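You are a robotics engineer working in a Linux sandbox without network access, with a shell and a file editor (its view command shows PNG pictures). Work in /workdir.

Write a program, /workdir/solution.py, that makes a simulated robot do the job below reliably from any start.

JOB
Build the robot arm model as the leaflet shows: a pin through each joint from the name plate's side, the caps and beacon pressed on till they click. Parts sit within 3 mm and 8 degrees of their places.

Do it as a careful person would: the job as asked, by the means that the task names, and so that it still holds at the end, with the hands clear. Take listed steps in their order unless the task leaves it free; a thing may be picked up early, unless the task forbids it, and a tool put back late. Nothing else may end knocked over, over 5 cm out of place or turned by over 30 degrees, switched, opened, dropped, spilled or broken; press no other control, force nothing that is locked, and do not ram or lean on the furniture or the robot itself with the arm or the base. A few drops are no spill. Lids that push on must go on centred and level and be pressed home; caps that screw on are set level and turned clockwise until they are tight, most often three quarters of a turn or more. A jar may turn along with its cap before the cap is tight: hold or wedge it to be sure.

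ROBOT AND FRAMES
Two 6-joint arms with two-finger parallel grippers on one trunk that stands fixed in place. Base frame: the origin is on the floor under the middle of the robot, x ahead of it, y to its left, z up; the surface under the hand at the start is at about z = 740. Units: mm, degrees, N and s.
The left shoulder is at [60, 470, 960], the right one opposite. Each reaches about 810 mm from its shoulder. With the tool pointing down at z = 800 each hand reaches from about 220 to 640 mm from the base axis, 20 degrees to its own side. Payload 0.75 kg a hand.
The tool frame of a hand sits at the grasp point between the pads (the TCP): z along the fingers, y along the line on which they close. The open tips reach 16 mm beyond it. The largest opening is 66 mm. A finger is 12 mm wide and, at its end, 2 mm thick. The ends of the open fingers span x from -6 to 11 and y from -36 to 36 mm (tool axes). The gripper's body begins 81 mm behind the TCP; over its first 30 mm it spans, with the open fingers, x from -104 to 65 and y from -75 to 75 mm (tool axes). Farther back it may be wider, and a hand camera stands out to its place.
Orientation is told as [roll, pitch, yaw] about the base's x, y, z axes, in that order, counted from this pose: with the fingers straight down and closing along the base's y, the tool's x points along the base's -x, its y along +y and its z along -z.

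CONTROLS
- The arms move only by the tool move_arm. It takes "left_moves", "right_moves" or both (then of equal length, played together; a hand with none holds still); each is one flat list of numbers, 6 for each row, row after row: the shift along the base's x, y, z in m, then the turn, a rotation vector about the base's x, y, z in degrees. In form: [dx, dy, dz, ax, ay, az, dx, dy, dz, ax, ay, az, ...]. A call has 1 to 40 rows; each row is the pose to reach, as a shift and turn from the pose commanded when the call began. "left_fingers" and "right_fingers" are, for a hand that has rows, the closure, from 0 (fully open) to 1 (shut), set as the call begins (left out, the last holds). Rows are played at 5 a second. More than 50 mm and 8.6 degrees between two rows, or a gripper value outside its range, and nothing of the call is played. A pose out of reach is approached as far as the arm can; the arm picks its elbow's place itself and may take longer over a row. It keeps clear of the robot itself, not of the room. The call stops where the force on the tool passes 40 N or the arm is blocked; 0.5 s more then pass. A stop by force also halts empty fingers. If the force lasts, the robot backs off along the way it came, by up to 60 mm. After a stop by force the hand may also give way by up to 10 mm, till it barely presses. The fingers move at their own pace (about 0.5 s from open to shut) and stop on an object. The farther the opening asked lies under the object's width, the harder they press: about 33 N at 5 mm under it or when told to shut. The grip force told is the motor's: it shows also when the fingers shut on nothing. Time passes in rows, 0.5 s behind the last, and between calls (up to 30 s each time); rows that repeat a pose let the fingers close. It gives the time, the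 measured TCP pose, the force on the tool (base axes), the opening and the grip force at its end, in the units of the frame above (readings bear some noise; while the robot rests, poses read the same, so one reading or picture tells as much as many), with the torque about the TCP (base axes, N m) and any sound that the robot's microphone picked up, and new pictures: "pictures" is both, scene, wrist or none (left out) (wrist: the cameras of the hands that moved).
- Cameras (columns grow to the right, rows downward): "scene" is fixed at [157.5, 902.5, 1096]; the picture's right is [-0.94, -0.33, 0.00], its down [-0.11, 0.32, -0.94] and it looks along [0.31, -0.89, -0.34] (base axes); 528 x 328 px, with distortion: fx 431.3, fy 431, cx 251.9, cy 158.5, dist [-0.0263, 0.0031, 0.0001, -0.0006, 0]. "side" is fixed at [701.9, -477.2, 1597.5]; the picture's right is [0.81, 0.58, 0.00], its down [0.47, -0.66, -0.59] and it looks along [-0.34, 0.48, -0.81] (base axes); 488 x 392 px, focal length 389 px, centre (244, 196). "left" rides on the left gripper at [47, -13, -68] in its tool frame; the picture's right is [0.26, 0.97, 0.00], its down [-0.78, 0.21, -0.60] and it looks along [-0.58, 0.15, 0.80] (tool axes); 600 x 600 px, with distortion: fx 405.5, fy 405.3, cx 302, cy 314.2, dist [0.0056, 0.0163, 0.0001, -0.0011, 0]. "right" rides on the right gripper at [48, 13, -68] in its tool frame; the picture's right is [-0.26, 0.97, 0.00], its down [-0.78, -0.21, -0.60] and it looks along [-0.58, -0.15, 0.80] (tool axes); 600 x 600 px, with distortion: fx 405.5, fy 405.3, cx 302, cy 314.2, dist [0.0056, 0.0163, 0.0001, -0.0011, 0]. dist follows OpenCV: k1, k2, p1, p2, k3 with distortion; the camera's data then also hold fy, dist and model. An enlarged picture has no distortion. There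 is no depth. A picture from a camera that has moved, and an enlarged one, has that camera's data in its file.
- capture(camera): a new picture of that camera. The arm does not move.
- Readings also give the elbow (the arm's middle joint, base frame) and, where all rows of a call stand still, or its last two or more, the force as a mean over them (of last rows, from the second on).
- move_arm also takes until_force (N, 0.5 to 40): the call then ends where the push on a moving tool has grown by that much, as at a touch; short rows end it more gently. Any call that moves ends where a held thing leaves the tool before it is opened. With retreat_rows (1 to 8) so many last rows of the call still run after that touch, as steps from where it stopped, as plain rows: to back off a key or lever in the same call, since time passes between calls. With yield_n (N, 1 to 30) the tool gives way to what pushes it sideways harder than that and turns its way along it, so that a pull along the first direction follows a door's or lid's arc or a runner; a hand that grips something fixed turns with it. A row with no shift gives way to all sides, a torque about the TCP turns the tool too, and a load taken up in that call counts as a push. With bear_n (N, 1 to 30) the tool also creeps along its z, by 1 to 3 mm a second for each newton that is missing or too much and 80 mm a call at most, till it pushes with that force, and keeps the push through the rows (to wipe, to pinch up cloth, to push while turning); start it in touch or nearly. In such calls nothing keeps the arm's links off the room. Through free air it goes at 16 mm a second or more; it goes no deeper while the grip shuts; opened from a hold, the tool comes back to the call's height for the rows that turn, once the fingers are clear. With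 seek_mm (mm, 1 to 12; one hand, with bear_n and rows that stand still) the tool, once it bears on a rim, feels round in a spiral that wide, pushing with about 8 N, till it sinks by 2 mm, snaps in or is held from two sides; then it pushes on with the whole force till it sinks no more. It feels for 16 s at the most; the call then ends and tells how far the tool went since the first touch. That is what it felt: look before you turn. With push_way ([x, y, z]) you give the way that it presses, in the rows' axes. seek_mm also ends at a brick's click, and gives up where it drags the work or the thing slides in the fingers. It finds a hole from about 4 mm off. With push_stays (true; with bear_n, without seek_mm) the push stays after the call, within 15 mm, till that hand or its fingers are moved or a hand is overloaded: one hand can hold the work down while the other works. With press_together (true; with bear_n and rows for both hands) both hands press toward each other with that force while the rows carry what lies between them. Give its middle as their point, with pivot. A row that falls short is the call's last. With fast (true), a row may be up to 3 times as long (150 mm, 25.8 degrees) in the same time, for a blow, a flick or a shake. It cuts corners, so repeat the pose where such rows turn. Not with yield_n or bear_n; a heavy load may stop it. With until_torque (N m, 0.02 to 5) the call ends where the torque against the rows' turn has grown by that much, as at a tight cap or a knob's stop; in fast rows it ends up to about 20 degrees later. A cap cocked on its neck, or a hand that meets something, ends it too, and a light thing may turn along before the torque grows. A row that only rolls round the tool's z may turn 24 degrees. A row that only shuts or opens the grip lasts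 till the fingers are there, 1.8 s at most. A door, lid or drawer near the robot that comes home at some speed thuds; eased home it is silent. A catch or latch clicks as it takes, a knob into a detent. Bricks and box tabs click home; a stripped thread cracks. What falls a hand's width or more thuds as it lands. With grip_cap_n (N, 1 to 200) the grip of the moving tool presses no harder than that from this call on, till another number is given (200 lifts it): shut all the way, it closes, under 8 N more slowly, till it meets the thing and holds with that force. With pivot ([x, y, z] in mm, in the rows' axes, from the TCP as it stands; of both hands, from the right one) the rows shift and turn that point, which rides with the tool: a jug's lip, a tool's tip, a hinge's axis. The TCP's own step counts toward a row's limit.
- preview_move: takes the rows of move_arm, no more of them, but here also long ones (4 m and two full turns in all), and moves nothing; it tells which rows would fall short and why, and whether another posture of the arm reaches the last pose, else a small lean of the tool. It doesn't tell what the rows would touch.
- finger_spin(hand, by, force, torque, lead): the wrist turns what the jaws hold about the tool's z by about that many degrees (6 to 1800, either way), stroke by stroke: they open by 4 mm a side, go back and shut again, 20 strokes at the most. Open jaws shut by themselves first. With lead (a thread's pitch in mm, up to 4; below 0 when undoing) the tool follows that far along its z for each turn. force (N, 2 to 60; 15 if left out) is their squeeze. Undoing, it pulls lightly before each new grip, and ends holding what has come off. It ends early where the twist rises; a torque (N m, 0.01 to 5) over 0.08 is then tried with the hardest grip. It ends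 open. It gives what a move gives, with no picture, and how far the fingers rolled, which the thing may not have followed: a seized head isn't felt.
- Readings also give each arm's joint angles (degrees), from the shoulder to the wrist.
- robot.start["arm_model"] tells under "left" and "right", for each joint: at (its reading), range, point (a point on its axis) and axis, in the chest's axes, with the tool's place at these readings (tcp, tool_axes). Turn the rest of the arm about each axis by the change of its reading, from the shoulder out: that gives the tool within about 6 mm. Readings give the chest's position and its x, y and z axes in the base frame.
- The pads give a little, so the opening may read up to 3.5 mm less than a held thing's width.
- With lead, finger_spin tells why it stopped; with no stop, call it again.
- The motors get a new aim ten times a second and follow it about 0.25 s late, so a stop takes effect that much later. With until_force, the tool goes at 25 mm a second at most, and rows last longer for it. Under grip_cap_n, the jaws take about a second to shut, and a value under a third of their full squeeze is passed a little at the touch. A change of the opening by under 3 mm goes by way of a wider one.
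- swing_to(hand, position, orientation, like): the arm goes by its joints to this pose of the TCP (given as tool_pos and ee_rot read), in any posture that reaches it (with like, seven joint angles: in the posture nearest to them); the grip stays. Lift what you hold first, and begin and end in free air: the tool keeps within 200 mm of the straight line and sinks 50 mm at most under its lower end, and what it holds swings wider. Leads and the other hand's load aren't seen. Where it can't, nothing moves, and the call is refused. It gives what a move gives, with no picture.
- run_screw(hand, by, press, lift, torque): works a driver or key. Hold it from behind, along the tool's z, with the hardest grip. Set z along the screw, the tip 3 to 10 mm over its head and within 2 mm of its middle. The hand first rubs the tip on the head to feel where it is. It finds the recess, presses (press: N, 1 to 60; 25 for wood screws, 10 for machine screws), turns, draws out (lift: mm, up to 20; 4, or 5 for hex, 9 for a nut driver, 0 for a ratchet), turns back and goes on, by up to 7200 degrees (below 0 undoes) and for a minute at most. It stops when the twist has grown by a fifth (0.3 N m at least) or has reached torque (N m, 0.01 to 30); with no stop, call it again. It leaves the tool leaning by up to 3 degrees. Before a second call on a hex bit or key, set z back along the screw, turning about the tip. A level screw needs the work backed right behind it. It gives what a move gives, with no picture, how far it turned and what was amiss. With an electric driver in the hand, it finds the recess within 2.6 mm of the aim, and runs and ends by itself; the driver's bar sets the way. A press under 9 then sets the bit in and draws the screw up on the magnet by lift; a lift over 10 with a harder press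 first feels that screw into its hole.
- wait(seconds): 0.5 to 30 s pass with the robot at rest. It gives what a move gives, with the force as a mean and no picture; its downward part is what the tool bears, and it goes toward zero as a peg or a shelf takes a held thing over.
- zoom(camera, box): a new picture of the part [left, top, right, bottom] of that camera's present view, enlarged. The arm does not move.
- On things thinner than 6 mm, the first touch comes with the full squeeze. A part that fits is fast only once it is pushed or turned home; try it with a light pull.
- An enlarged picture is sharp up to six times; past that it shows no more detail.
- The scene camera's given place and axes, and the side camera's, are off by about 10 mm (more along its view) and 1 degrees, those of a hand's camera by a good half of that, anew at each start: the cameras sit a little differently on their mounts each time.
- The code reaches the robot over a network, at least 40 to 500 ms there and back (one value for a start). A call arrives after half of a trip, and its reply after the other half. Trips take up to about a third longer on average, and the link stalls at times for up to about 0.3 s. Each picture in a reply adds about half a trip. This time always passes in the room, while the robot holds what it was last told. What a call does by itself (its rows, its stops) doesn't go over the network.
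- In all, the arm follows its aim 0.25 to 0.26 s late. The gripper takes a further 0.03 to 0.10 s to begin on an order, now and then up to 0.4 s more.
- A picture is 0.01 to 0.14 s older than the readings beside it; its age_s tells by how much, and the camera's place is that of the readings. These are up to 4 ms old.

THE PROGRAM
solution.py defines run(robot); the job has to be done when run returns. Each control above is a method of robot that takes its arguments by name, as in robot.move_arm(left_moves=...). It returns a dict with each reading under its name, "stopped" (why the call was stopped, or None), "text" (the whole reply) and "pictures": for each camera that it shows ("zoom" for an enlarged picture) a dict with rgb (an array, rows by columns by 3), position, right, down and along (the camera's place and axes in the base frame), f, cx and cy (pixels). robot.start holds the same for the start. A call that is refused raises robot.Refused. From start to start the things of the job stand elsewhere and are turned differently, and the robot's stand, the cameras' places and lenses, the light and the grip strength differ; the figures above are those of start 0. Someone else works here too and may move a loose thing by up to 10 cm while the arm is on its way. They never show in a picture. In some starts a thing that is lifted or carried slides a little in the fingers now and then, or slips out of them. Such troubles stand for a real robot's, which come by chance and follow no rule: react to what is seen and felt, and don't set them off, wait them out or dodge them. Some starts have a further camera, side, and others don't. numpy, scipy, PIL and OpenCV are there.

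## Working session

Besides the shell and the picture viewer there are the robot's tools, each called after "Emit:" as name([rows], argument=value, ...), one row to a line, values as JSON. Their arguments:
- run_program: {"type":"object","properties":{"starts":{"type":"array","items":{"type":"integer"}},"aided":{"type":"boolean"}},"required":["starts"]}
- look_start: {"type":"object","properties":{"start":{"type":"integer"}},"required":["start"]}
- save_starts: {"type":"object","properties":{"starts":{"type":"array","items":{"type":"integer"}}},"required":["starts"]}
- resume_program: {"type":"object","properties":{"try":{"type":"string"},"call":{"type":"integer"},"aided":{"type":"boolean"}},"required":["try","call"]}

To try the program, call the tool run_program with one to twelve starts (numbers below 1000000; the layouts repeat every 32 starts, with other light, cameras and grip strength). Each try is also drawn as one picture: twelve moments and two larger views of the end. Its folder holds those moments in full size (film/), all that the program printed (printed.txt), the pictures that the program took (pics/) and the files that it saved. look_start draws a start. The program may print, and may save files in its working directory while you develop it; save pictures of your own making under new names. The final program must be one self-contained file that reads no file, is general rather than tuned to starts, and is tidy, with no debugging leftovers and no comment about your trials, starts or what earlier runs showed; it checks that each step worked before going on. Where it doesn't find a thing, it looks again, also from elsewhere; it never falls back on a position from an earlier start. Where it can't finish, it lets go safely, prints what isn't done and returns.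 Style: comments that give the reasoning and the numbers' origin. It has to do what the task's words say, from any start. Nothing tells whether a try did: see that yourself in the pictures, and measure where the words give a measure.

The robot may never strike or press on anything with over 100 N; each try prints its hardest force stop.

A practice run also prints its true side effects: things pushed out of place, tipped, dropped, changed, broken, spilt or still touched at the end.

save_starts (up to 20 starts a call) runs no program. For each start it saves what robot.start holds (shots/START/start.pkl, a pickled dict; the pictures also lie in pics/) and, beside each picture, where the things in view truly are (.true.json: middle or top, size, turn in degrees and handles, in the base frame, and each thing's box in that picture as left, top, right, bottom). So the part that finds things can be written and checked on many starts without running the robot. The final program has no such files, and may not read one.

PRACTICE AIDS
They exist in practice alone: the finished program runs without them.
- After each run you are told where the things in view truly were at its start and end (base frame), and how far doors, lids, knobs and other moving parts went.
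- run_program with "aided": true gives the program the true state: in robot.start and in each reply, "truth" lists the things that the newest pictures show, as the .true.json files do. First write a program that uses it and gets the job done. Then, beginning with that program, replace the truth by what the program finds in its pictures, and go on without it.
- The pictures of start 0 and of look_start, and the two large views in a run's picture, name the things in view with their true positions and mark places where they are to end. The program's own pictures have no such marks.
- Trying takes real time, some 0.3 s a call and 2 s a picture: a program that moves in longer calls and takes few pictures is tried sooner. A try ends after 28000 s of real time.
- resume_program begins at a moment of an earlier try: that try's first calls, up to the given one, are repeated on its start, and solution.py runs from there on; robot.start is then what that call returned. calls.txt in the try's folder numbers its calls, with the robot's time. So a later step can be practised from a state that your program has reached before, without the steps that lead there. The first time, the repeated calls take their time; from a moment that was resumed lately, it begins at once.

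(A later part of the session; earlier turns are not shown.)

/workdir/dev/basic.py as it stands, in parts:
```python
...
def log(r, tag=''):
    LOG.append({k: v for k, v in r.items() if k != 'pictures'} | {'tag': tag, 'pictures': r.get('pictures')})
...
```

View /workdir/pics/l3.png

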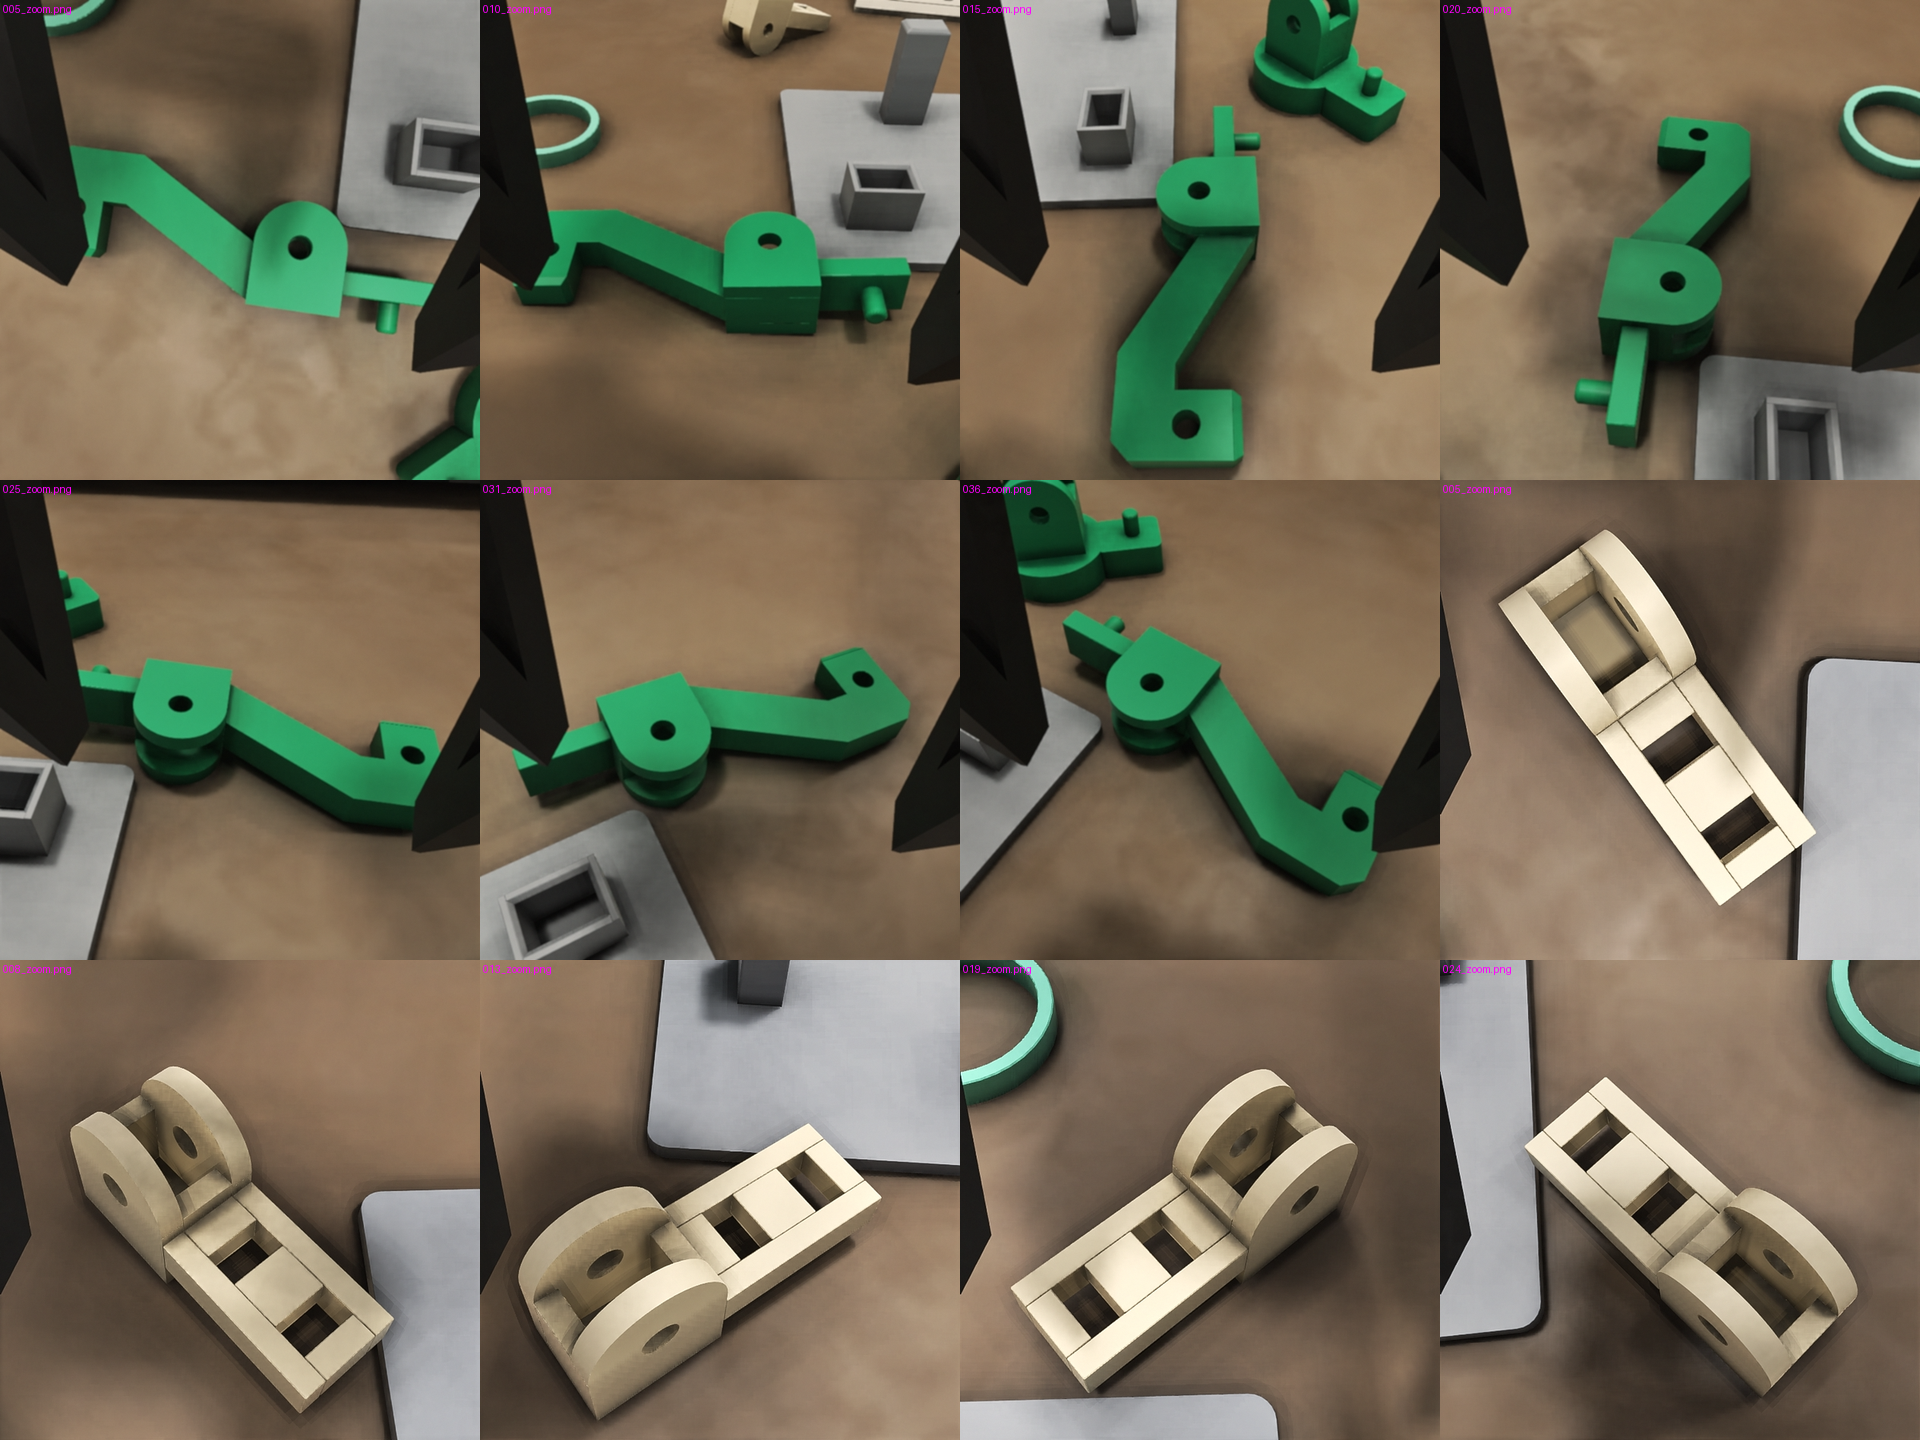

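```bash
cd /workdir; mkdir -p src; cat > src/a_geom.py <<'E'
import itertools
import math

import cv2
import numpy as np
from scipy.spatial import ConvexHull
from scipy.spatial.transform import Rotation

# ----------------------------------------------------------------------------
# Poses: 4 x 4 matrices in mm; angles are in degrees unless said otherwise.
# ----------------------------------------------------------------------------

X, Y, Z = np.eye(3)


def norm(v):
    return np.linalg.norm(v, axis=-1)


def unit(v):
    v = np.asarray(v, float)
    return v / np.maximum(norm(v), 1e-12)[..., None]


def rot(axis, degrees):
    return cv2.Rodrigues(unit(axis) * math.radians(degrees))[0]


def rotvec(R):
    return Rotation.from_matrix(R[:3, :3]).as_rotvec(degrees=True)


def pose(R=None, p=(0, 0, 0)):
    T = np.eye(4)
    if R is not None:
        T[:3, :3] = R
    T[:3, 3] = p
    return T


def shift(x=0.0, y=0.0, z=0.0):
    return pose(p=(x, y, z))


def moved(T, by):
    return pose(T[:3, :3], T[:3, 3] + by)


def inv(T):
    return pose(T[:3, :3].T, -T[:3, :3].T @ T[:3, 3])


def apply(T, points):
    return np.asarray(points, float) @ T[:3, :3].T + T[:3, 3]


def turned_about(T, R, point):
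    return pose(R @ T[:3, :3], R @ (T[:3, 3] - point) + point)


def angle(a, b):
    return math.degrees(math.acos(np.clip(unit(a) @ unit(b), -1, 1)))


def turn_onto(a, b):
    """The smallest rotation that takes direction a to direction b."""
    axis = np.cross(unit(a), unit(b))
    if norm(axis) < 1e-9:
        axis = np.cross(a, X if abs(unit(a)[0]) < 0.9 else Y)
    return rot(axis, angle(a, b))


def between(A, B, share):
    turn = rotvec(B[:3, :3] @ A[:3, :3].T)
    return pose(rot(turn, norm(turn) * share) @ A[:3, :3], A[:3, 3] + (B[:3, 3] - A[:3, 3]) * share)


def gap(A, B):
    """How far two poses are apart: (mm, degrees)."""
    return norm(A[:3, 3] - B[:3, 3]), norm(rotvec(A[:3, :3] @ B[:3, :3].T))


def heading(v):
    return math.degrees(math.atan2(v[1], v[0]))


# ----------------------------------------------------------------------------
# Shapes: unions of convex solids.  They serve for fitting to pictures (edges),
# for telling what hides what (rays) and for keeping clear (distances).
# ----------------------------------------------------------------------------

def box(xs, ys, zs):
    """Corners of a box; a single number h stands for the span from -h to h."""
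    spans = [(-s, s) if np.isscalar(s) else s for s in (xs, ys, zs)]
    return np.array(list(itertools.product(*spans)), float)


def arc(radius, start=0.0, end=350.0, centre=(0, 0), step=10.0):
    a = np.radians(np.linspace(start, end, round(abs(end - start) / step) + 1))
    return np.c_[np.cos(a), np.sin(a)] * radius + centre


def rounded(xs, ys, radius):
    (x0, x1), (y0, y1), r = xs, ys, radius
    corners = [(x1 - r, y1 - r), (x0 + r, y1 - r), (x0 + r, y0 + r), (x1 - r, y0 + r)]
    return np.vstack([arc(r, 90 * k, 90 * k + 90, c, 15) for k, c in enumerate(corners)])


def slab(outline_xy, z0, z1):
    return np.array([(x, y, z) for x, y in outline_xy for z in (z0, z1)], float)


def plate(outline_xz, y0, y1):
    return np.array([(x, y, z) for x, z in outline_xz for y in (y0, y1)], float)


def lathed(profile, centre=(0, 0)):
    """A convex body turned about z from (radius, z) pairs."""
    return np.array([(x, y, z) for r, z in profile for x, y in arc(r, centre=centre)], float)


def fence(centre, inner, wall, zs):
    """Four walls round a rectangular hollow with the given half sizes."""
    (a, b), at = inner, np.r_[centre, 0]
    return [at + box(a + wall, (s * b, s * (b + wall)), zs) for s in (-1, 1)] + \
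           [at + box((s * a, s * (a + wall)), b, zs) for s in (-1, 1)]


class Shape:
    """A union of convex solids, with the rims of its bores as (centre, outward axis, radius)."""

    def __init__(self, solids, bores=(), spacing=1.5):
        self.solids = [np.asarray(s, float) for s in solids]
        self.corners = np.vstack(self.solids)
        self.low, self.high = self.corners.min(0), self.corners.max(0)
        self.middle = (self.low + self.high) / 2
        self.radius = norm(self.corners - self.middle).max()
        self.planes, self.balls, samples = [], [], []
        for points in self.solids:
            hull = ConvexHull(points)
            faces = hull.equations
            self.planes.append(faces[np.unique(np.round(faces, 4) + 0.0, axis=0, return_index=True)[1]])
            centre = (points.min(0) + points.max(0)) / 2
            self.balls.append((centre, norm(points - centre).max()))
            for i, k in np.argwhere(hull.neighbors > np.arange(len(faces))[:, None]):
                n1, n2 = faces[i, :3], faces[hull.neighbors[i, k], :3]
                if n1 @ n2 < 0.99995:
                    a, b = points[np.delete(hull.simplices[i], k)]
                    count = max(1, round(norm(b - a) / spacing))
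                    along = (np.arange(count)[:, None] + 0.5) / count
                    samples.append(np.c_[a + (b - a) * along, np.tile(np.r_[unit(b - a), n1, n2], (count, 1))])
        p, d, n1, n2 = np.split(np.vstack(samples), 4, axis=1)
        # Where solids meet, a face may be covered: its edge is then an inner corner, or no edge at all.
        cos = (n1 * n2).sum(1)[:, None]
        in1, in2 = unit(n1 * cos - n2), unit(n2 * cos - n1)
        covered1 = self.distance(p + 0.05 * in1 + 0.01 * n1) < 0
        covered2 = self.distance(p + 0.05 * in2 + 0.01 * n2) < 0
        free = np.where(covered1[:, None], n2, n1)
        corner = self.distance(p - 0.1 * np.where(covered1[:, None], in2, in1) + 0.05 * free) < 0
        keep = ~(covered1 | covered2) | ((covered1 ^ covered2) & corner)
        n1, n2 = np.where(covered1[:, None], -n1, n1), np.where(covered2[:, None], -n2, n2)
        samples = [np.c_[p, d, n1, n2, covered1 | covered2][keep]]
        for centre, axis, radius in bores:
            axis = np.asarray(axis, float)
            u = turn_onto(Z, axis)[:, :2].T
            spoke = arc(1, 0, 345, step=15) @ u
            samples.append(np.c_[centre + radius * spoke, np.cross(axis, spoke), np.tile(np.r_[axis, axis, 1], (24, 1))])
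        self.edge, self.edge_way, self.face1, self.face2, hollow = np.split(np.vstack(samples), [3, 6, 9, 12], axis=1)
        self.hollow = hollow[:, 0] > 0
        self.sharp = self.hollow | ((self.face1 * self.face2).sum(1) < math.cos(math.radians(29)))

    def distance(self, points, within=np.inf):
        """Signed distance of points (a lower bound outside); solids farther than `within` are skipped."""
        out = np.full(len(points), float(min(within, 1e6)))
        for planes, (centre, radius) in zip(self.planes, self.balls):
            near = np.flatnonzero(((points - centre) ** 2).sum(1) < (radius + within) ** 2)
            if len(near):
                out[near] = np.minimum(out[near], (points[near] @ planes[:, :3].T + planes[:, 3]).max(1))
        return out

    def hides(self, eye, points, grown=-0.03):
        """Which of the straight lines from the eye to the points pass through the shape."""
        rays = points - eye
        length2 = (rays ** 2).sum(1)
        hidden = np.zeros(len(points), bool)
        for planes, (centre, radius) in zip(self.planes, self.balls):
            share = np.clip(rays @ (centre - eye) / length2, 0, 1)
            near = np.flatnonzero(~hidden & (norm(eye + rays * share[:, None] - centre) < radius + 2 * max(grown, 0)))
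            if len(near):
                start = planes[:, :3] @ eye + planes[:, 3] - grown
                rate = rays[near] @ planes[:, :3].T
                rate[np.abs(rate) < 1e-9] = 1e-9
                cross = -start / rate
                enter, leave = np.where(rate < 0, cross, 0).max(1), np.where(rate > 0, cross, 1).min(1)
                hidden[near] = np.maximum(enter, 0) < np.minimum(leave, 1)
        return hidden

    def visible_edges(self, eye):
        """Indices of the edge samples seen from the eye, and which of them are outlines."""
        look = unit(eye - self.edge)
        a, b = (self.face1 * look).sum(1), (self.face2 * look).sum(1)
        outline = ((a > 0) != (b > 0)) & ~self.hollow
        # A face seen nearly edge-on has its two edges too close together to tell apart.
        index = np.flatnonzero(outline | (self.sharp & (np.minimum(a, b) > 0.06)))
        index = index[~self.hides(eye, self.edge[index])]
        return index, outline[index]
E
cat > dev/shapes_fit.py <<'E'
import sys; sys.path.insert(0,'/workdir/src')
from a_geom import *
class NS(dict):
    __getattr__=dict.__getitem__
def base(P):
    s=[slab(rounded((P.x0,P.x0+194),(-50,50),P.cr),0,P.h),
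       lathed([(P.br,P.h),(P.br,P.bz-1),(P.br-1,P.bz)]),
       np.vstack([box(P.pw,P.pw,(P.bz,P.pz-P.pc)),box(P.pw-P.pd,P.pw-P.pd,(P.pz,P.pz))]),
       lathed([(P.gr,P.h),(P.gr,P.gz-1),(P.gr-1,P.gz)],(P.gx,P.gy))]
    s+=fence((P.kx,0),(P.ki,P.ki),P.kw,(P.h,P.kz))+fence((P.sx,P.sy),(P.sa,P.sb),P.sw,(P.h,P.sz))
    return Shape(s,spacing=2)
BASE=NS(x0=-66,cr=14,h=14,br=23,bz=24,pw=11,pz=40,pc=2,pd=2,gr=3.5,gz=23,gx=-46,gy=-36,kx=104,ki=12,kw=2,kz=20,sx=60,sy=-41,sa=31,sb=3.5,sw=2,sz=23)
def clevis(R,W,w,a,zc,zend,zwall,zfloor,hr):
    """cheeks with round end about (0,zc); flat end at zend"""
    s=1 if zend<zc else -1
    o=np.vstack([arc(R,0,180*s,(0,zc)),[(-R,zend),(R,zend)]])
    S=[plate(o,w,W),plate(o,-W,-w),box((a,R),w,(zend,zwall)),box((-R,-a),w,(zend,zwall)),box(a,w,(zend,zfloor))]
    B=[((0,y,zc),(0,n,0),hr) for y,n in ((W,1),(w,-1),(-w,1),(-W,-1))]
    return S,B
def shoulder(P):
    S,B=clevis(P.R,P.W,P.w,P.a,P.zc,P.h,P.zw,P.zf,P.hr)
    S+=[lathed([(27,0),(27,P.h)]),slab(rounded((P.x0,P.x1),(-P.tw,P.tw),P.cr),0,P.h),lathed([(P.gr,P.h),(P.gr,P.gz-1.2),(P.gr-1.2,P.gz)],(P.gx,0))]
    return Shape(S,B)
SHOULDER=NS(R=17,W=13.5,w=7.5,a=10.5,zc=40,h=18,zw=42,zf=26,hr=4.5,x0=-55,x1=-20,tw=13,cr=4,gr=4,gz=30,gx=-41)
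def tongue(a,w,c,d,z0,z1,x=0):
    s=np.sign(z1-z0)
    return np.vstack([box(a,w,(z0,z1-s*c)),box(a-d,w-d,(z1,z1))])+(x,0,0)
def upper(P):
    S=[tongue(P.a,P.w,P.c,P.d,-P.k1,-64,P.e),tongue(P.a,P.w,P.c,P.d,P.k2,64,-P.e),plate([(P.e-P.a,-P.k1),(P.e+P.a,-P.k1),(-P.e+P.a,P.k2),(-P.e-P.a,P.k2)],-P.w,P.w)]
    B=[((x,s*P.w,z),(0,s,0),P.hr) for s in (-1,1) for x,z in ((P.e,-P.h1),(-P.e,P.h2))]
    return Shape(S,B)
UPPER=NS(a=10,w=7,c=3,d=1.5,k1=38,k2=38,e=11,hr=4.5,h1=48,h2=48)
def fore(P):
    S,B=clevis(P.R,P.W,7.5,10.5,0,P.zt,-2,16,P.hr)
    x1=P.x0+149; w=P.w; xw=x1-P.a
    S+=[box((P.x0,-P.R),P.tw,(P.t0,P.t1)),lathed([(P.gr,P.t1),(P.gr,P.gz-1),(P.gr-1,P.gz)],(P.gx,0)),
        plate([(P.R,P.b0),(P.R,P.b1),(P.kx1,P.kz1),(P.kx0,P.kz0)],-w,w),
        plate([(P.kx1,P.kz1),(P.kx0,P.kz0),(x1-P.cx,P.kz0),(x1,P.kz0+P.cz),(x1,P.kz1)],-w,w),
        tongue(P.a,w,P.c,P.d,P.kz1,P.wt,xw)]
    B+=[((xw,s*w,P.wz),(0,s,0),P.hr2) for s in (-1,1)]
    return Shape(S,B)
FORE=NS(R=17,W=13.5,zt=23,hr=4.5,hr2=4.5,x0=-53,w=7,a=10,tw=10,t0=6,t1=15,gr=4,gz=26,gx=-37,b0=0,b1=22,kx1=64,kz1=-10,kx0=60,kz0=-29,cx=5,cz=5,c=3,d=1.5,wt=10,wz=-6)
def head(P):
    S,B=clevis(P.R,P.W,P.w,P.a,0,P.zt,P.zw,P.zf,P.hr)
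    x1=80-P.R; zs=(P.z0,P.z1)
    S+=[box((P.R,x1),(P.ri,P.ro),zs),box((P.R,x1),(-P.ro,-P.ri),zs)]+[box(x,P.ri,zs) for x in ((P.R,P.f1-P.fw),(P.f1+P.fw,P.f2-P.fw),(P.f2+P.fw,x1))]
    return Shape(S,B)
HEAD=NS(R=17,W=13.5,w=7.5,a=10.5,zt=23,zw=-2,zf=16,hr=4.5,z0=3,z1=13,ri=8,ro=13,f1=28,f2=52,fw=5)
def ring(P):
    a=[arc(r,0,360) for r in (P.ri,29)]
    return Shape([slab(np.vstack([a[0][i:i+2],a[1][i:i+2]]),0,P.h) for i in range(36)],spacing=2.5)
RING=NS(ri=24.5,h=10)
def pin(P):
    return Shape([lathed([(P.R-P.c,-P.h),(P.R,-P.h+P.c),(P.R,-P.c),(P.R-P.c,0)]),lathed([(P.r,0),(P.r,P.l-P.c2),(P.t,P.l)]),lathed([(P.t,P.l),(P.t,43-P.h-P.c3),(P.t2,43-P.h)])],spacing=1)
PIN=NS(R=11,c=.6,h=8,r=4,l=28,c2=1,t=3,c3=1.5,t2=2)
E
cat > dev/fit0.py <<'E'
import sys,pickle; sys.path.insert(0,'/workdir/dev')
from shapes_fit import *
from scipy.spatial import cKDTree
np.set_printoptions(precision=2,suppress=True,linewidth=200)
class Pic:
    def __init__(s,d):
        s.rgb=d['rgb'];s.f=d['f'];s.fy=d.get('fy',s.f);s.c=np.array([d['cx'],d['cy']])-.5;s.dist=d.get('dist')
        U,_,V=np.linalg.svd(np.c_[d['right'],d['down'],d['along']]);s.T=pose(U@V,d['position'])
        s.img=cv2.GaussianBlur(s.rgb.astype(np.float32),(0,0),0.7)
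        s.dark=cv2.dilate(cv2.morphologyEx((s.rgb.max(2)<32).astype(np.uint8),cv2.MORPH_OPEN,np.ones((15,15))),np.ones((11,11)))
    def proj(s,P):
        x=P[:,:2]/P[:,2:]
        if s.dist is not None:
            k1,k2,p1,p2,k3=s.dist;r=(x**2).sum(1);a,b=x.T
            x=x*(1+k1*r+k2*r*r)[:,None]+np.c_[2*p1*a*b+p2*(r+2*a*a),p1*(r+2*b*b)+2*p2*a*b]
        return x*[s.f,s.fy]+s.c
def sample(img,uv): return cv2.remap(img,uv[...,0].astype(np.float32),uv[...,1].astype(np.float32),cv2.INTER_LINEAR,borderMode=cv2.BORDER_REPLICATE)
def geom(pic,sh,T,idx):
    P=apply(T,sh.edge[idx]);uv=pic.proj(P);t=unit(pic.proj(P+.1*sh.edge_way[idx]@T[:3,:3].T)-uv)
    return P,uv,np.c_[-t[:,1],t[:,0]]
def measure(pic,sh,T,L,usedark=True):
    idx,ol=sh.visible_edges(inv(T)[:3,3]);P,uv,n=geom(pic,sh,T,idx)
    ok=np.all((uv>3)&(uv<np.array(pic.rgb.shape[1::-1])-4),1)
    if usedark: ok&=sample(pic.dark,uv[None])[0]==0
    idx,uv,n,ol=idx[ok],uv[ok],n[ok],ol[ok]
    k=np.arange(-L-1,L+1.01,.5);t=np.c_[n[:,1],-n[:,0]]
    pr=sum(sample(pic.img,uv[:,None]+n[:,None]*k[None,:,None]+o*t[:,None]) for o in (-1.5,0,1.5))/3
    g=norm(pr[:,2:]-pr[:,:-2]);k=k[1:-1]
    pk=(g[:,1:-1]>=g[:,:-2])&(g[:,1:-1]>g[:,2:])&(g[:,1:-1]>3)
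    sc=np.where(pk,np.sqrt(g[:,1:-1])*np.exp(-.5*(k[1:-1]/(L*.8))**2),0);j=sc.argmax(1)+1;r=np.arange(len(j));ok=sc.max(1)>0
    a,b,c=g[r,j-1],g[r,j],g[r,j+1];off=k[j]+.25*(a-c)/np.minimum(a-2*b+c,-1e-6)
    return idx[ok],(uv+n*off[:,None])[ok],np.minimum(b/15,1)[ok]
def jac(pic,P,n,c):
    g=pic.f*np.c_[n,-(n*P[:,:2]).sum(1)/P[:,2]]/P[:,2:]
    return np.c_[g,np.cross(P-c,g)]
def step(T,d,c): return moved(turned_about(T,cv2.Rodrigues(d[3:])[0],c),d[:3])
def search(pic,sh,T,R):
    idx,ol=sh.visible_edges(inv(T)[:3,3]);idx=idx[ol];idx=idx[::max(1,len(idx)//250)];P,uv,n=geom(pic,sh,T,idx)
    sg=max(2,R/30);im=cv2.GaussianBlur(pic.img,(0,0),sg);gx=cv2.Sobel(im,-1,1,0)*(1-pic.dark[...,None]);gy=cv2.Sobel(im,-1,0,1)*(1-pic.dark[...,None])
    gx[[0,-1]]=0;gx[:,[0,-1]]=0;gy[[0,-1]]=0;gy[:,[0,-1]]=0
    o=np.array(list(itertools.product(np.arange(-R,R+1,sg),repeat=2)));q=uv[None]+o[:,None]
    s=np.sqrt(norm(sample(gx,q)*n[None,:,:1]+sample(gy,q)*n[None,:,1:]))-np.sqrt(norm(sample(gx,q)*n[None,:,1:]-sample(gy,q)*n[None,:,:1]));b=o[s.sum(1).argmax()]
    c=apply(T,sh.middle);return turned_about(T,turn_onto(c,c/c[2]+np.r_[b/pic.f,0]),np.zeros(3))
def fit(pic,sh,T,Ls=(20,14,10,6,4,3),usedark=True):
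    for L in Ls:
        idx,m,w0=measure(pic,sh,T,L,usedark)
        for it in range(4):
            P,uv,n=geom(pic,sh,T,idx);r=((m-uv)*n).sum(1);c=apply(T,sh.middle);J=jac(pic,P,n,c);w=w0/(1+(r/(L/4))**2)
            T=step(T,np.linalg.solve(J.T@(J*w[:,None])+np.diag([1,1,1,3000,3000,3000])*L,J.T@(w*r)),c)
    return T
def overlay(pic,sh,T,im=None,col=(255,0,255)):
    im=pic.rgb.copy() if im is None else im;idx,ol=sh.visible_edges(inv(T)[:3,3]);P,uv,n=geom(pic,sh,T,idx)
    for u,v in np.round(uv).astype(int):
        if 0<=u<im.shape[1] and 0<=v<im.shape[0]: im[v:v+2,u:u+2]=col
    return im
def sheet(ims,out,cols=3,size=None):
    if size: ims=[cv2.resize(i,(size,size),interpolation=cv2.INTER_AREA) for i in ims]
    ims=ims+[ims[0]*0]*(-len(ims)%cols);cv2.imwrite(out,np.vstack([np.hstack(ims[i:i+cols]) for i in range(0,len(ims),cols)])[...,::-1])
def dims(make,P,pics,Ts,Ls=(20,20,14,14,10,10,6,6,4,4,3,3),fixed=(),usedark=True):
    P=NS(P);keys=[k for k in P if k not in fixed];K=len(keys);Ts=list(Ts)
    feat=lambda s,i:np.c_[s.edge[i],3*(s.face1[i]+s.face2[i]),3*np.abs(s.edge_way[i])]
    for L in Ls:
        sh=make(P);alts=[make(NS(P,**{k:P[k]+.02})) for k in keys];trees=[cKDTree(feat(a,slice(None))) for a in alts]
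        N=K+6*len(pics);rows=[]
        for v,(pic,T) in enumerate(zip(pics,Ts)):
            idx,m,w0=measure(pic,sh,T,L,usedark);Pc,uv,n=geom(pic,sh,T,idx);r=((m-uv)*n).sum(1);J=np.zeros((len(r),N));J[:,K+6*v:K+6*v+6]=jac(pic,Pc,n,apply(T,sh.middle))
            for j,(a,t) in enumerate(zip(alts,trees)):
                _,uv2,n2=geom(pic,a,T,t.query(feat(sh,idx))[1]);n2*=np.sign((n*n2).sum(1))[:,None];d=((uv2-uv)*n2).sum(1)/.02;J[:,j]=np.where(np.abs(d)<3*pic.f/Pc[:,2],d,0)
            rows.append((J,r,w0))
        J,r,w0=[np.concatenate(x) for x in zip(*rows)];d=np.zeros(N)
        for it in range(6):
            w=w0/(1+((r-J@d)/(L/(2+it*.6)))**2);H=J.T@(J*w[:,None])+np.diag([4*L]*K+[.1,.1,.1,300,300,300]*len(pics));d=np.linalg.solve(H,J.T@(w*r))
        for j,k in enumerate(keys): P[k]+=d[j]
        Ts=[step(T,d[K+6*v:K+6*v+6],apply(T,sh.middle)) for v,T in enumerate(Ts)]
    print('med|r|',np.median(np.abs(r)).round(2),', '.join(f'{k}={P[k]:.2f}' for k in keys))
    return P,Ts
def load(run,tag,cam='zoom'):
    return [Pic(e['pictures'][cam]) for e in pickle.load(open(f'/workdir/runs/{run}/log.pkl','rb')) if e['tag']==tag and e['pictures'] and cam in e['pictures']]
def place(sh,centre,R): return pose(R,np.array(centre)-R@sh.middle)
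def job(make,P,sets,out,**kw):
    sh=make(P);pics=[];Ts=[]
    for ps,centre,R in sets:
        for p in ps:
            T=inv(p.T)@place(sh,centre,R);T=search(p,sh,T,p.f*.13);pics.append(p);Ts.append(fit(p,sh,T,(25,20,14,10),kw.get('usedark',True)))
    P,Ts=dims(make,P,pics,Ts,**kw);sh=make(P)
    sheet([overlay(p,sh,T) for p,T in zip(pics,Ts)],out,3 if len(pics)<7 else 4,None if len(pics)<7 else 480)
    return P,pics,Ts
E
cat > dev/f1.py <<'E'
from fit0 import *
P,pics,Ts=job(base,BASE,[(load('005_start0','base'),[472,-49,760],rot(Z,-89))],'/workdir/pics/l1.png')
W=place(base(P),[472,-49,760],rot(Z,-89))
for p,T in zip(pics,Ts):
    C=W@inv(T);print(C[:3,3]-p.T[:3,3],rotvec(C@inv(p.T)),rotvec(inv(p.T)@C))
job(shoulder,SHOULDER,[(load('006_start0','shoulder'),[666,269,769],rot(Z,-6))],'/workdir/pics/l2.png',fixed=('x1',))
E
cd dev; time python3 f1.py
```

```text
med|r| 0.75 x0=-59.87, cr=13.97, h=17.45, br=23.36, bz=25.91, pw=8.65, pz=41.06, pc=0.87, pd=-1.43, gr=4.60, gz=17.49, gx=-42.87, gy=-36.49, kx=110.31, ki=13.71, kw=0.05, kz=21.84, sx=61.98, sy=-44.60, sa=32.63, sb=4.72, sw=0.09, sz=17.18
[-47.43  15.38 -23.56] [ -7.21 -12.06  -1.29] [-13.7    3.15   1.23]
[-18.7   10.8  -19.07] [-5.64 -7.79 -1.08] [-5.62 -6.58 -4.33]
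[-36.15  20.72   5.55] [ -9.54 -12.66  -1.51] [ 10.04 -10.33  -6.8 ]
[-20.98   4.34 -30.77] [ -4.52 -11.09  -1.45] [-9.73  5.3   4.76]
[-52.51  -3.03   5.46] [ -1.43 -15.82  -3.38] [14.19 -7.89  0.52]
med|r| 0.15 R=16.99, W=13.39, w=7.24, a=11.26, zc=40.06, h=16.89, zw=41.90, zf=20.61, hr=4.55, x0=-55.00, tw=12.97, cr=3.98, gr=3.98, gz=29.10, gx=-40.99
real	0m27.701s
user	0m33.118s
sys	0m0.604s
```

View /workdir/pics/l1.png

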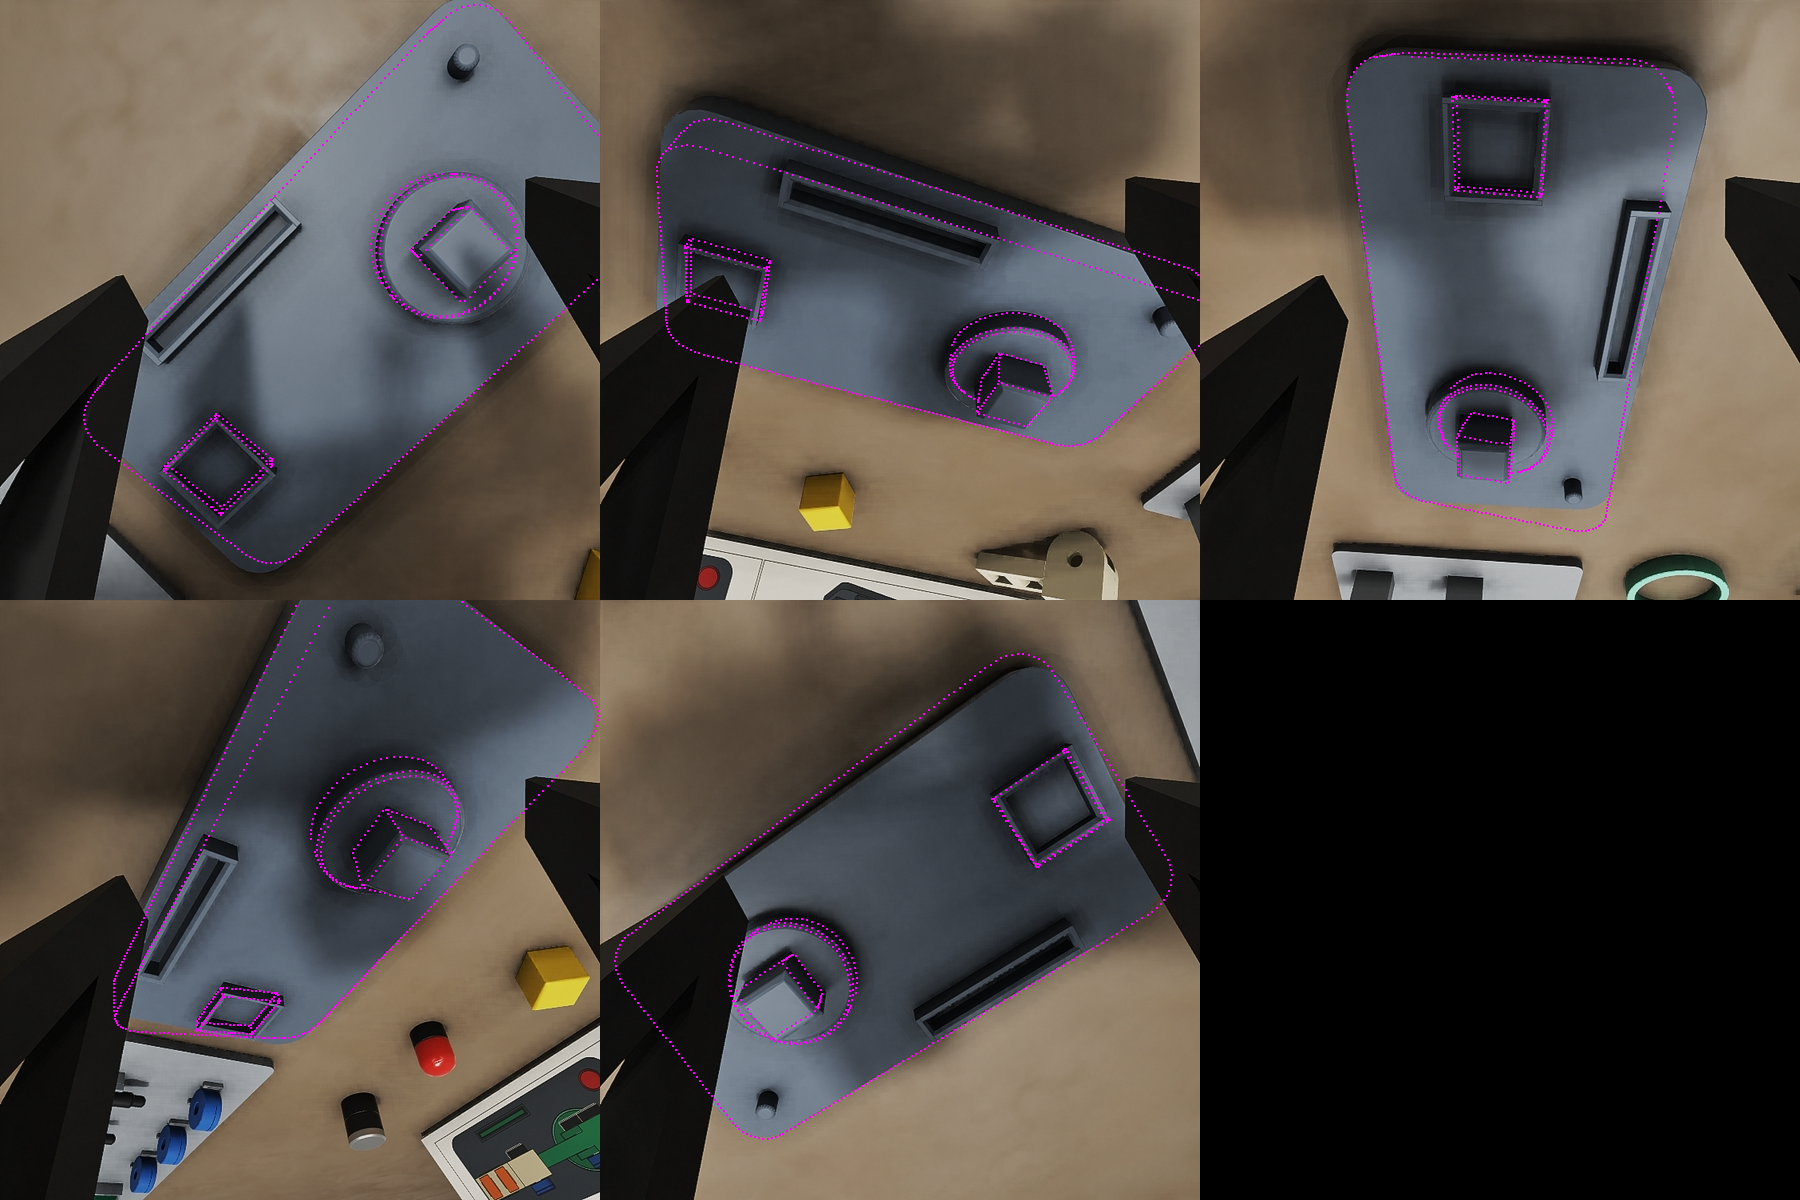

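```bash
cd /workdir/dev; cat > f1.py <<'E'
from fit0 import *
pics=load('005_start0','base')
for p in pics:
    p.keep=p.img; c=(p.img[...,2]-p.img[...,0])/(p.img.sum(2)+20)*400; p.img=np.dstack([c,c,c]); p.dark*=0
    m=np.zeros((600,600),np.uint8); cv2.fillPoly(m,[np.array([(0,360),(120,265),(158,320),(100,600),(0,600)]),np.array([(518,170),(600,175),(600,380),(518,245)])],1); p.dark=m
mk=lambda P:Shape([slab(rounded((-64,130),(-50,50),P.cr),0,P.h)],spacing=2)
P,pics,Ts=job(mk,NS(cr=16,h=14),[(pics,[472,-49,747],rot(Z,-89))],'/workdir/pics/l1.png',Ls=(14,10,6,4,3,3))
W=place(mk(P),[472,-49,747],rot(Z,-89))
for p,T in zip(pics,Ts):
    C=W@inv(T);print(C[:3,3]-p.T[:3,3],rotvec(C@inv(p.T)),rotvec(inv(p.T)@C))
def tri(obs):
    A=np.zeros((3,3));b=np.zeros(3)
    for v,uv in obs.items():
        C=inv(Ts[v]);d=unit(C[:3,:3]@np.r_[(np.array(uv)-pics[v].c)/pics[v].f,1]);M=np.eye(3)-np.outer(d,d);A+=M;b+=M@C[:3,3]
    return np.linalg.solve(A,b)
print('peg',tri({0:(466,57),2:(374,497),4:(167,512),3:(368,50)}))
print('post',tri({0:(468,249),2:(284,467),4:(182,408),3:(415,267)}))
print('pocket',tri({0:(217,416),2:(343,205),4:(37,265)}),tri({0:(220,528),2:(243,98),4:(470,146)}))
print('pocket',tri({0:(276,472),2:(245,202),4:(392,198)}))
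print('slot',tri({0:(276,201),2:(422,380),4:(330,439)}),tri({0:(158,364),2:(430,211),4:(469,327)}))
for p in pics: p.img=p.keep
pickle.dump((pics,Ts),open('/tmp/base.pkl','wb'))
E
time python3 f1.py; cat > f2.py <<'E'
from fit0 import *
job(fore,FORE,[(load('006_start12','fore'),[428,292,753.5],rot(Z,87)@rot(X,-90)),(load('006_start0','fore')[4:],[254,65,761],rot(Z,72)@rot(Y,-10))],'/workdir/pics/l1.png')
job(head,HEAD,[(load('006_start27','head'),[544,383,760],rot(Z,-141)@rot(X,180)),([load('006_start0','head')[i] for i in (0,2,3)],[636,95,753],rot(Z,-38)@rot(Y,18))],'/workdir/pics/l2.png')
job(upper,UPPER,[(load('006_start0','upper'),[406,433,747],rot(Z,121)@rot(X,90))],'/workdir/pics/l3.png')
job(upper,UPPER,[(load('006_start0','upper'),[406,433,747],rot(Z,121)@rot(X,-90))],'/workdir/pics/l4.png')
E
python3 f2.py
```

```text
med|r| 0.17 cr=14.10, h=10.65
[ 5.15  9.9  14.6 ] [-10.43   0.56   1.61] [-6.82 -7.82 -2.02]
[  5.51   0.53 -14.78] [-3.69 -2.29  1.26] [-0.96 -2.42 -3.7 ]
[  1.65  -6.73 -13.28] [-2.24 -1.96  0.11] [ 2.32 -1.35 -1.3 ]
[ -0.33  -0.16 -18.42] [-3.64 -3.3  -0.08] [-4.79  1.06  0.19]
[-14.87   7.95  -1.73] [-4.33 -5.96 -1.66] [ 7.27 -0.25  2.05]
peg [-44.01 -31.24  18.83]
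post [-0.78 11.96 36.66]
pocket [ 85.95  19.69 111.15] [129.8   26.29  42.93]
pocket [102.72  26.56  36.49]
slot [ 35.44 -39.39  25.02] [104.42 -26.07  37.65]
med|r| 0.18 R=17.08, W=13.41, zt=23.04, hr=4.39, hr2=4.45, x0=-49.94, w=6.90, a=10.88, tw=9.78, t0=6.29, t1=14.94, gr=3.89, gz=27.04, gx=-37.13, b0=-0.04, b1=21.93, kx1=68.17, kz1=-7.96, kx0=63.97, kz0=-27.91, cx=5.91, cz=5.88, c=2.29, d=1.79, wt=13.95, wz=-3.96
med|r| 0.12 R=17.01, W=13.41, w=7.24, a=11.29, zt=23.07, zw=-1.83, zf=18.38, hr=4.51, z0=3.23, z1=13.86, ri=7.44, ro=13.37, f1=30.03, f2=52.02, fw=4.48
med|r| 0.34 a=10.65, w=7.02, c=3.04, d=1.73, k1=37.16, k2=37.32, e=11.71, hr=4.56, h1=45.76, h2=45.92
med|r| 0.77 a=8.26, w=7.23, c=3.22, d=-0.75, k1=36.60, k2=35.63, e=8.32, hr=3.72, h1=49.87, h2=49.59
real	0m2.062s
user	0m1.924s
sys	0m0.308s
```

```bash
cd /workdir/dev; cat > f1.py <<'E'
from fit0 import *
from scipy.optimize import least_squares
pics=load('005_start0','base')
obs={'peg':{0:(466,57),2:(374,497),4:(167,512),3:(368,50)},'post':{0:(468,249),2:(284,467),4:(182,408),3:(415,267),1:(415,405)},
'k-+':{0:(276,472),2:(245,202),4:(392,198),3:(202,405)},'k++':{0:(220,528),2:(243,98),4:(470,146),3:(256,438),1:(82,321)},'k+-':{0:(161,472),2:(351,101),4:(508,221),3:(197,432),1:(80,239)},'k--':{0:(217,416),2:(343,205),4:(435,265),1:(169,261)},
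's--':{0:(276,201),2:(422,380),4:(330,439),1:(398,238),3:(205,237)},'s-+':{0:(298,224),2:(397,380),4:(315,412),1:(384,264),3:(238,245)},'s++':{0:(158,364),2:(430,211),4:(469,327),1:(177,205)}}
del obs['k-+'][3],obs['k++'][1]
W=pose(rot(Z,-89),[472,-49,740]);T0=[inv(p.T)@W for p in pics];names=list(obs)
def un(x): return [step(T,x[6*i:6*i+6],np.zeros(3)) for i,T in enumerate(T0)],x[30:].reshape(-1,3)
def res(x):
    Ts,P=un(x);r=[x[:30]/np.tile([8,8,8,.05,.05,.05],5)]
    for n,p in zip(names,P):
        for v,uv in obs[n].items(): r.append(pics[v].proj(apply(Ts[v],[p]))[0]-uv)
    return np.concatenate(r)
s=least_squares(res,np.zeros(30+3*len(names)),loss='soft_l1');Ts,P=un(s.x)
print(np.abs(s.fun[30:]).max())
D=dict(zip(names,P));ex=unit(D['s++']-D['s-+']+D['k++']-D['k-+']+D['k+-']-D['k--']);ez=unit(np.cross(ex,D['k++']-D['k+-']+D['k-+']-D['k--']));R=np.c_[ex,np.cross(ez,ex),ez];F=pose(R,D['post']-40*ez)
for n in names: print(n,apply(inv(F),D[n]))
print(F[:3,3],rotvec(R))
pickle.dump([T@F for T in Ts],open('/tmp/base.pkl','wb'))
E
python3 f1.py
```

```text
5.899065687782183
peg [-38.52 -38.14  22.88]
post [-0.  0. 40.]
k-+ [93.86 15.38 14.35]
k++ [124.11  15.73  14.12]
k+- [124.63 -13.49  14.39]
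k-- [ 95.13 -13.69  14.09]
s-- [ 28.18 -49.98  16.26]
s-+ [ 28.13 -39.35  16.53]
s++ [ 95.23 -39.9   16.45]
[-40.82  -0.02  20.33] [-5.29  3.95 -0.16]
```

```bash
cd /workdir/dev; sed -i 's/(P.x0,P.x0+194),(-50,50)/(P.x0,P.x0+194),(P.y0,P.y0+100)/' shapes_fit.py; cat > f1.py <<'E'
from fit0 import *
pics=load('005_start0','base');Ts=pickle.load(open('/tmp/base.pkl','rb'))
for p in pics:
    m=np.zeros((600,600),np.uint8); cv2.fillPoly(m,[np.array([(0,360),(120,265),(158,320),(100,600),(0,600)]),np.array([(518,170),(600,175),(600,380),(518,245)])],1); p.dark=m
P=NS(BASE,x0=-58,y0=-54,h=12,bz=22,gz=23,gx=-39,gy=-38,kx=109,kz=16,sx=62,sy=-44,sz=18,kw=2.5,sw=2.2,br=24)
P,Ts=dims(base,P,pics,Ts,Ls=(12,12,8,8,6),fixed=[k for k in P if k not in ('x0','y0','h','bz','br','gx','gy','gz','kx','sx','sy')])
P,Ts=dims(base,P,pics,Ts,Ls=(5,4,4,3,3,3,2,2))
sh=base(P);sheet([overlay(p,sh,T) for p,T in zip(pics,Ts)],'/workdir/pics/l1.png',3,500)
W=place(sh,[472,-49,760],rot(Z,-89))
for p,T in zip(pics,Ts):
    C=W@inv(T);print(C[:3,3]-p.T[:3,3],rotvec(C@inv(p.T)),rotvec(inv(p.T)@C))
pickle.dump((dict(P),Ts),open('/tmp/base2.pkl','wb'))
E
python3 f1.py
```

```text
med|r| 1.35 x0=-60.18, h=15.86, br=24.47, bz=23.38, gz=23.97, gx=-41.53, gy=-40.41, kx=111.10, sx=61.55, sy=-46.83, y0=-57.74
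med|r| 0.42 x0=-61.40, cr=13.25, h=14.37, br=24.11, bz=23.78, pw=9.81, pz=39.94, pc=2.21, pd=1.03, gr=3.88, gz=23.52, gx=-41.84, gy=-39.96, kx=109.71, ki=12.43, kw=1.50, kz=17.48, sx=61.75, sy=-45.69, sa=31.62, sb=3.50, sw=1.56, sz=19.31, y0=-57.64
[-11.73   7.77 -21.21] [-5.58 -2.12  0.48] [-5.4  -2.52 -0.65]
[ -0.73   5.74 -14.23] [-4.39 -3.5  -0.24] [-1.93 -4.17 -3.24]
[ 3.07  7.77 -7.83] [-4.48 -1.93  1.02] [ 4.54 -0.66 -1.93]
[ -2.82   0.5  -20.01] [-3.81 -4.56 -0.15] [-5.6   1.83  0.8 ]
[-5.62  6.   -6.67] [-4.41 -2.82 -1.53] [4.61 1.36 2.57]
```

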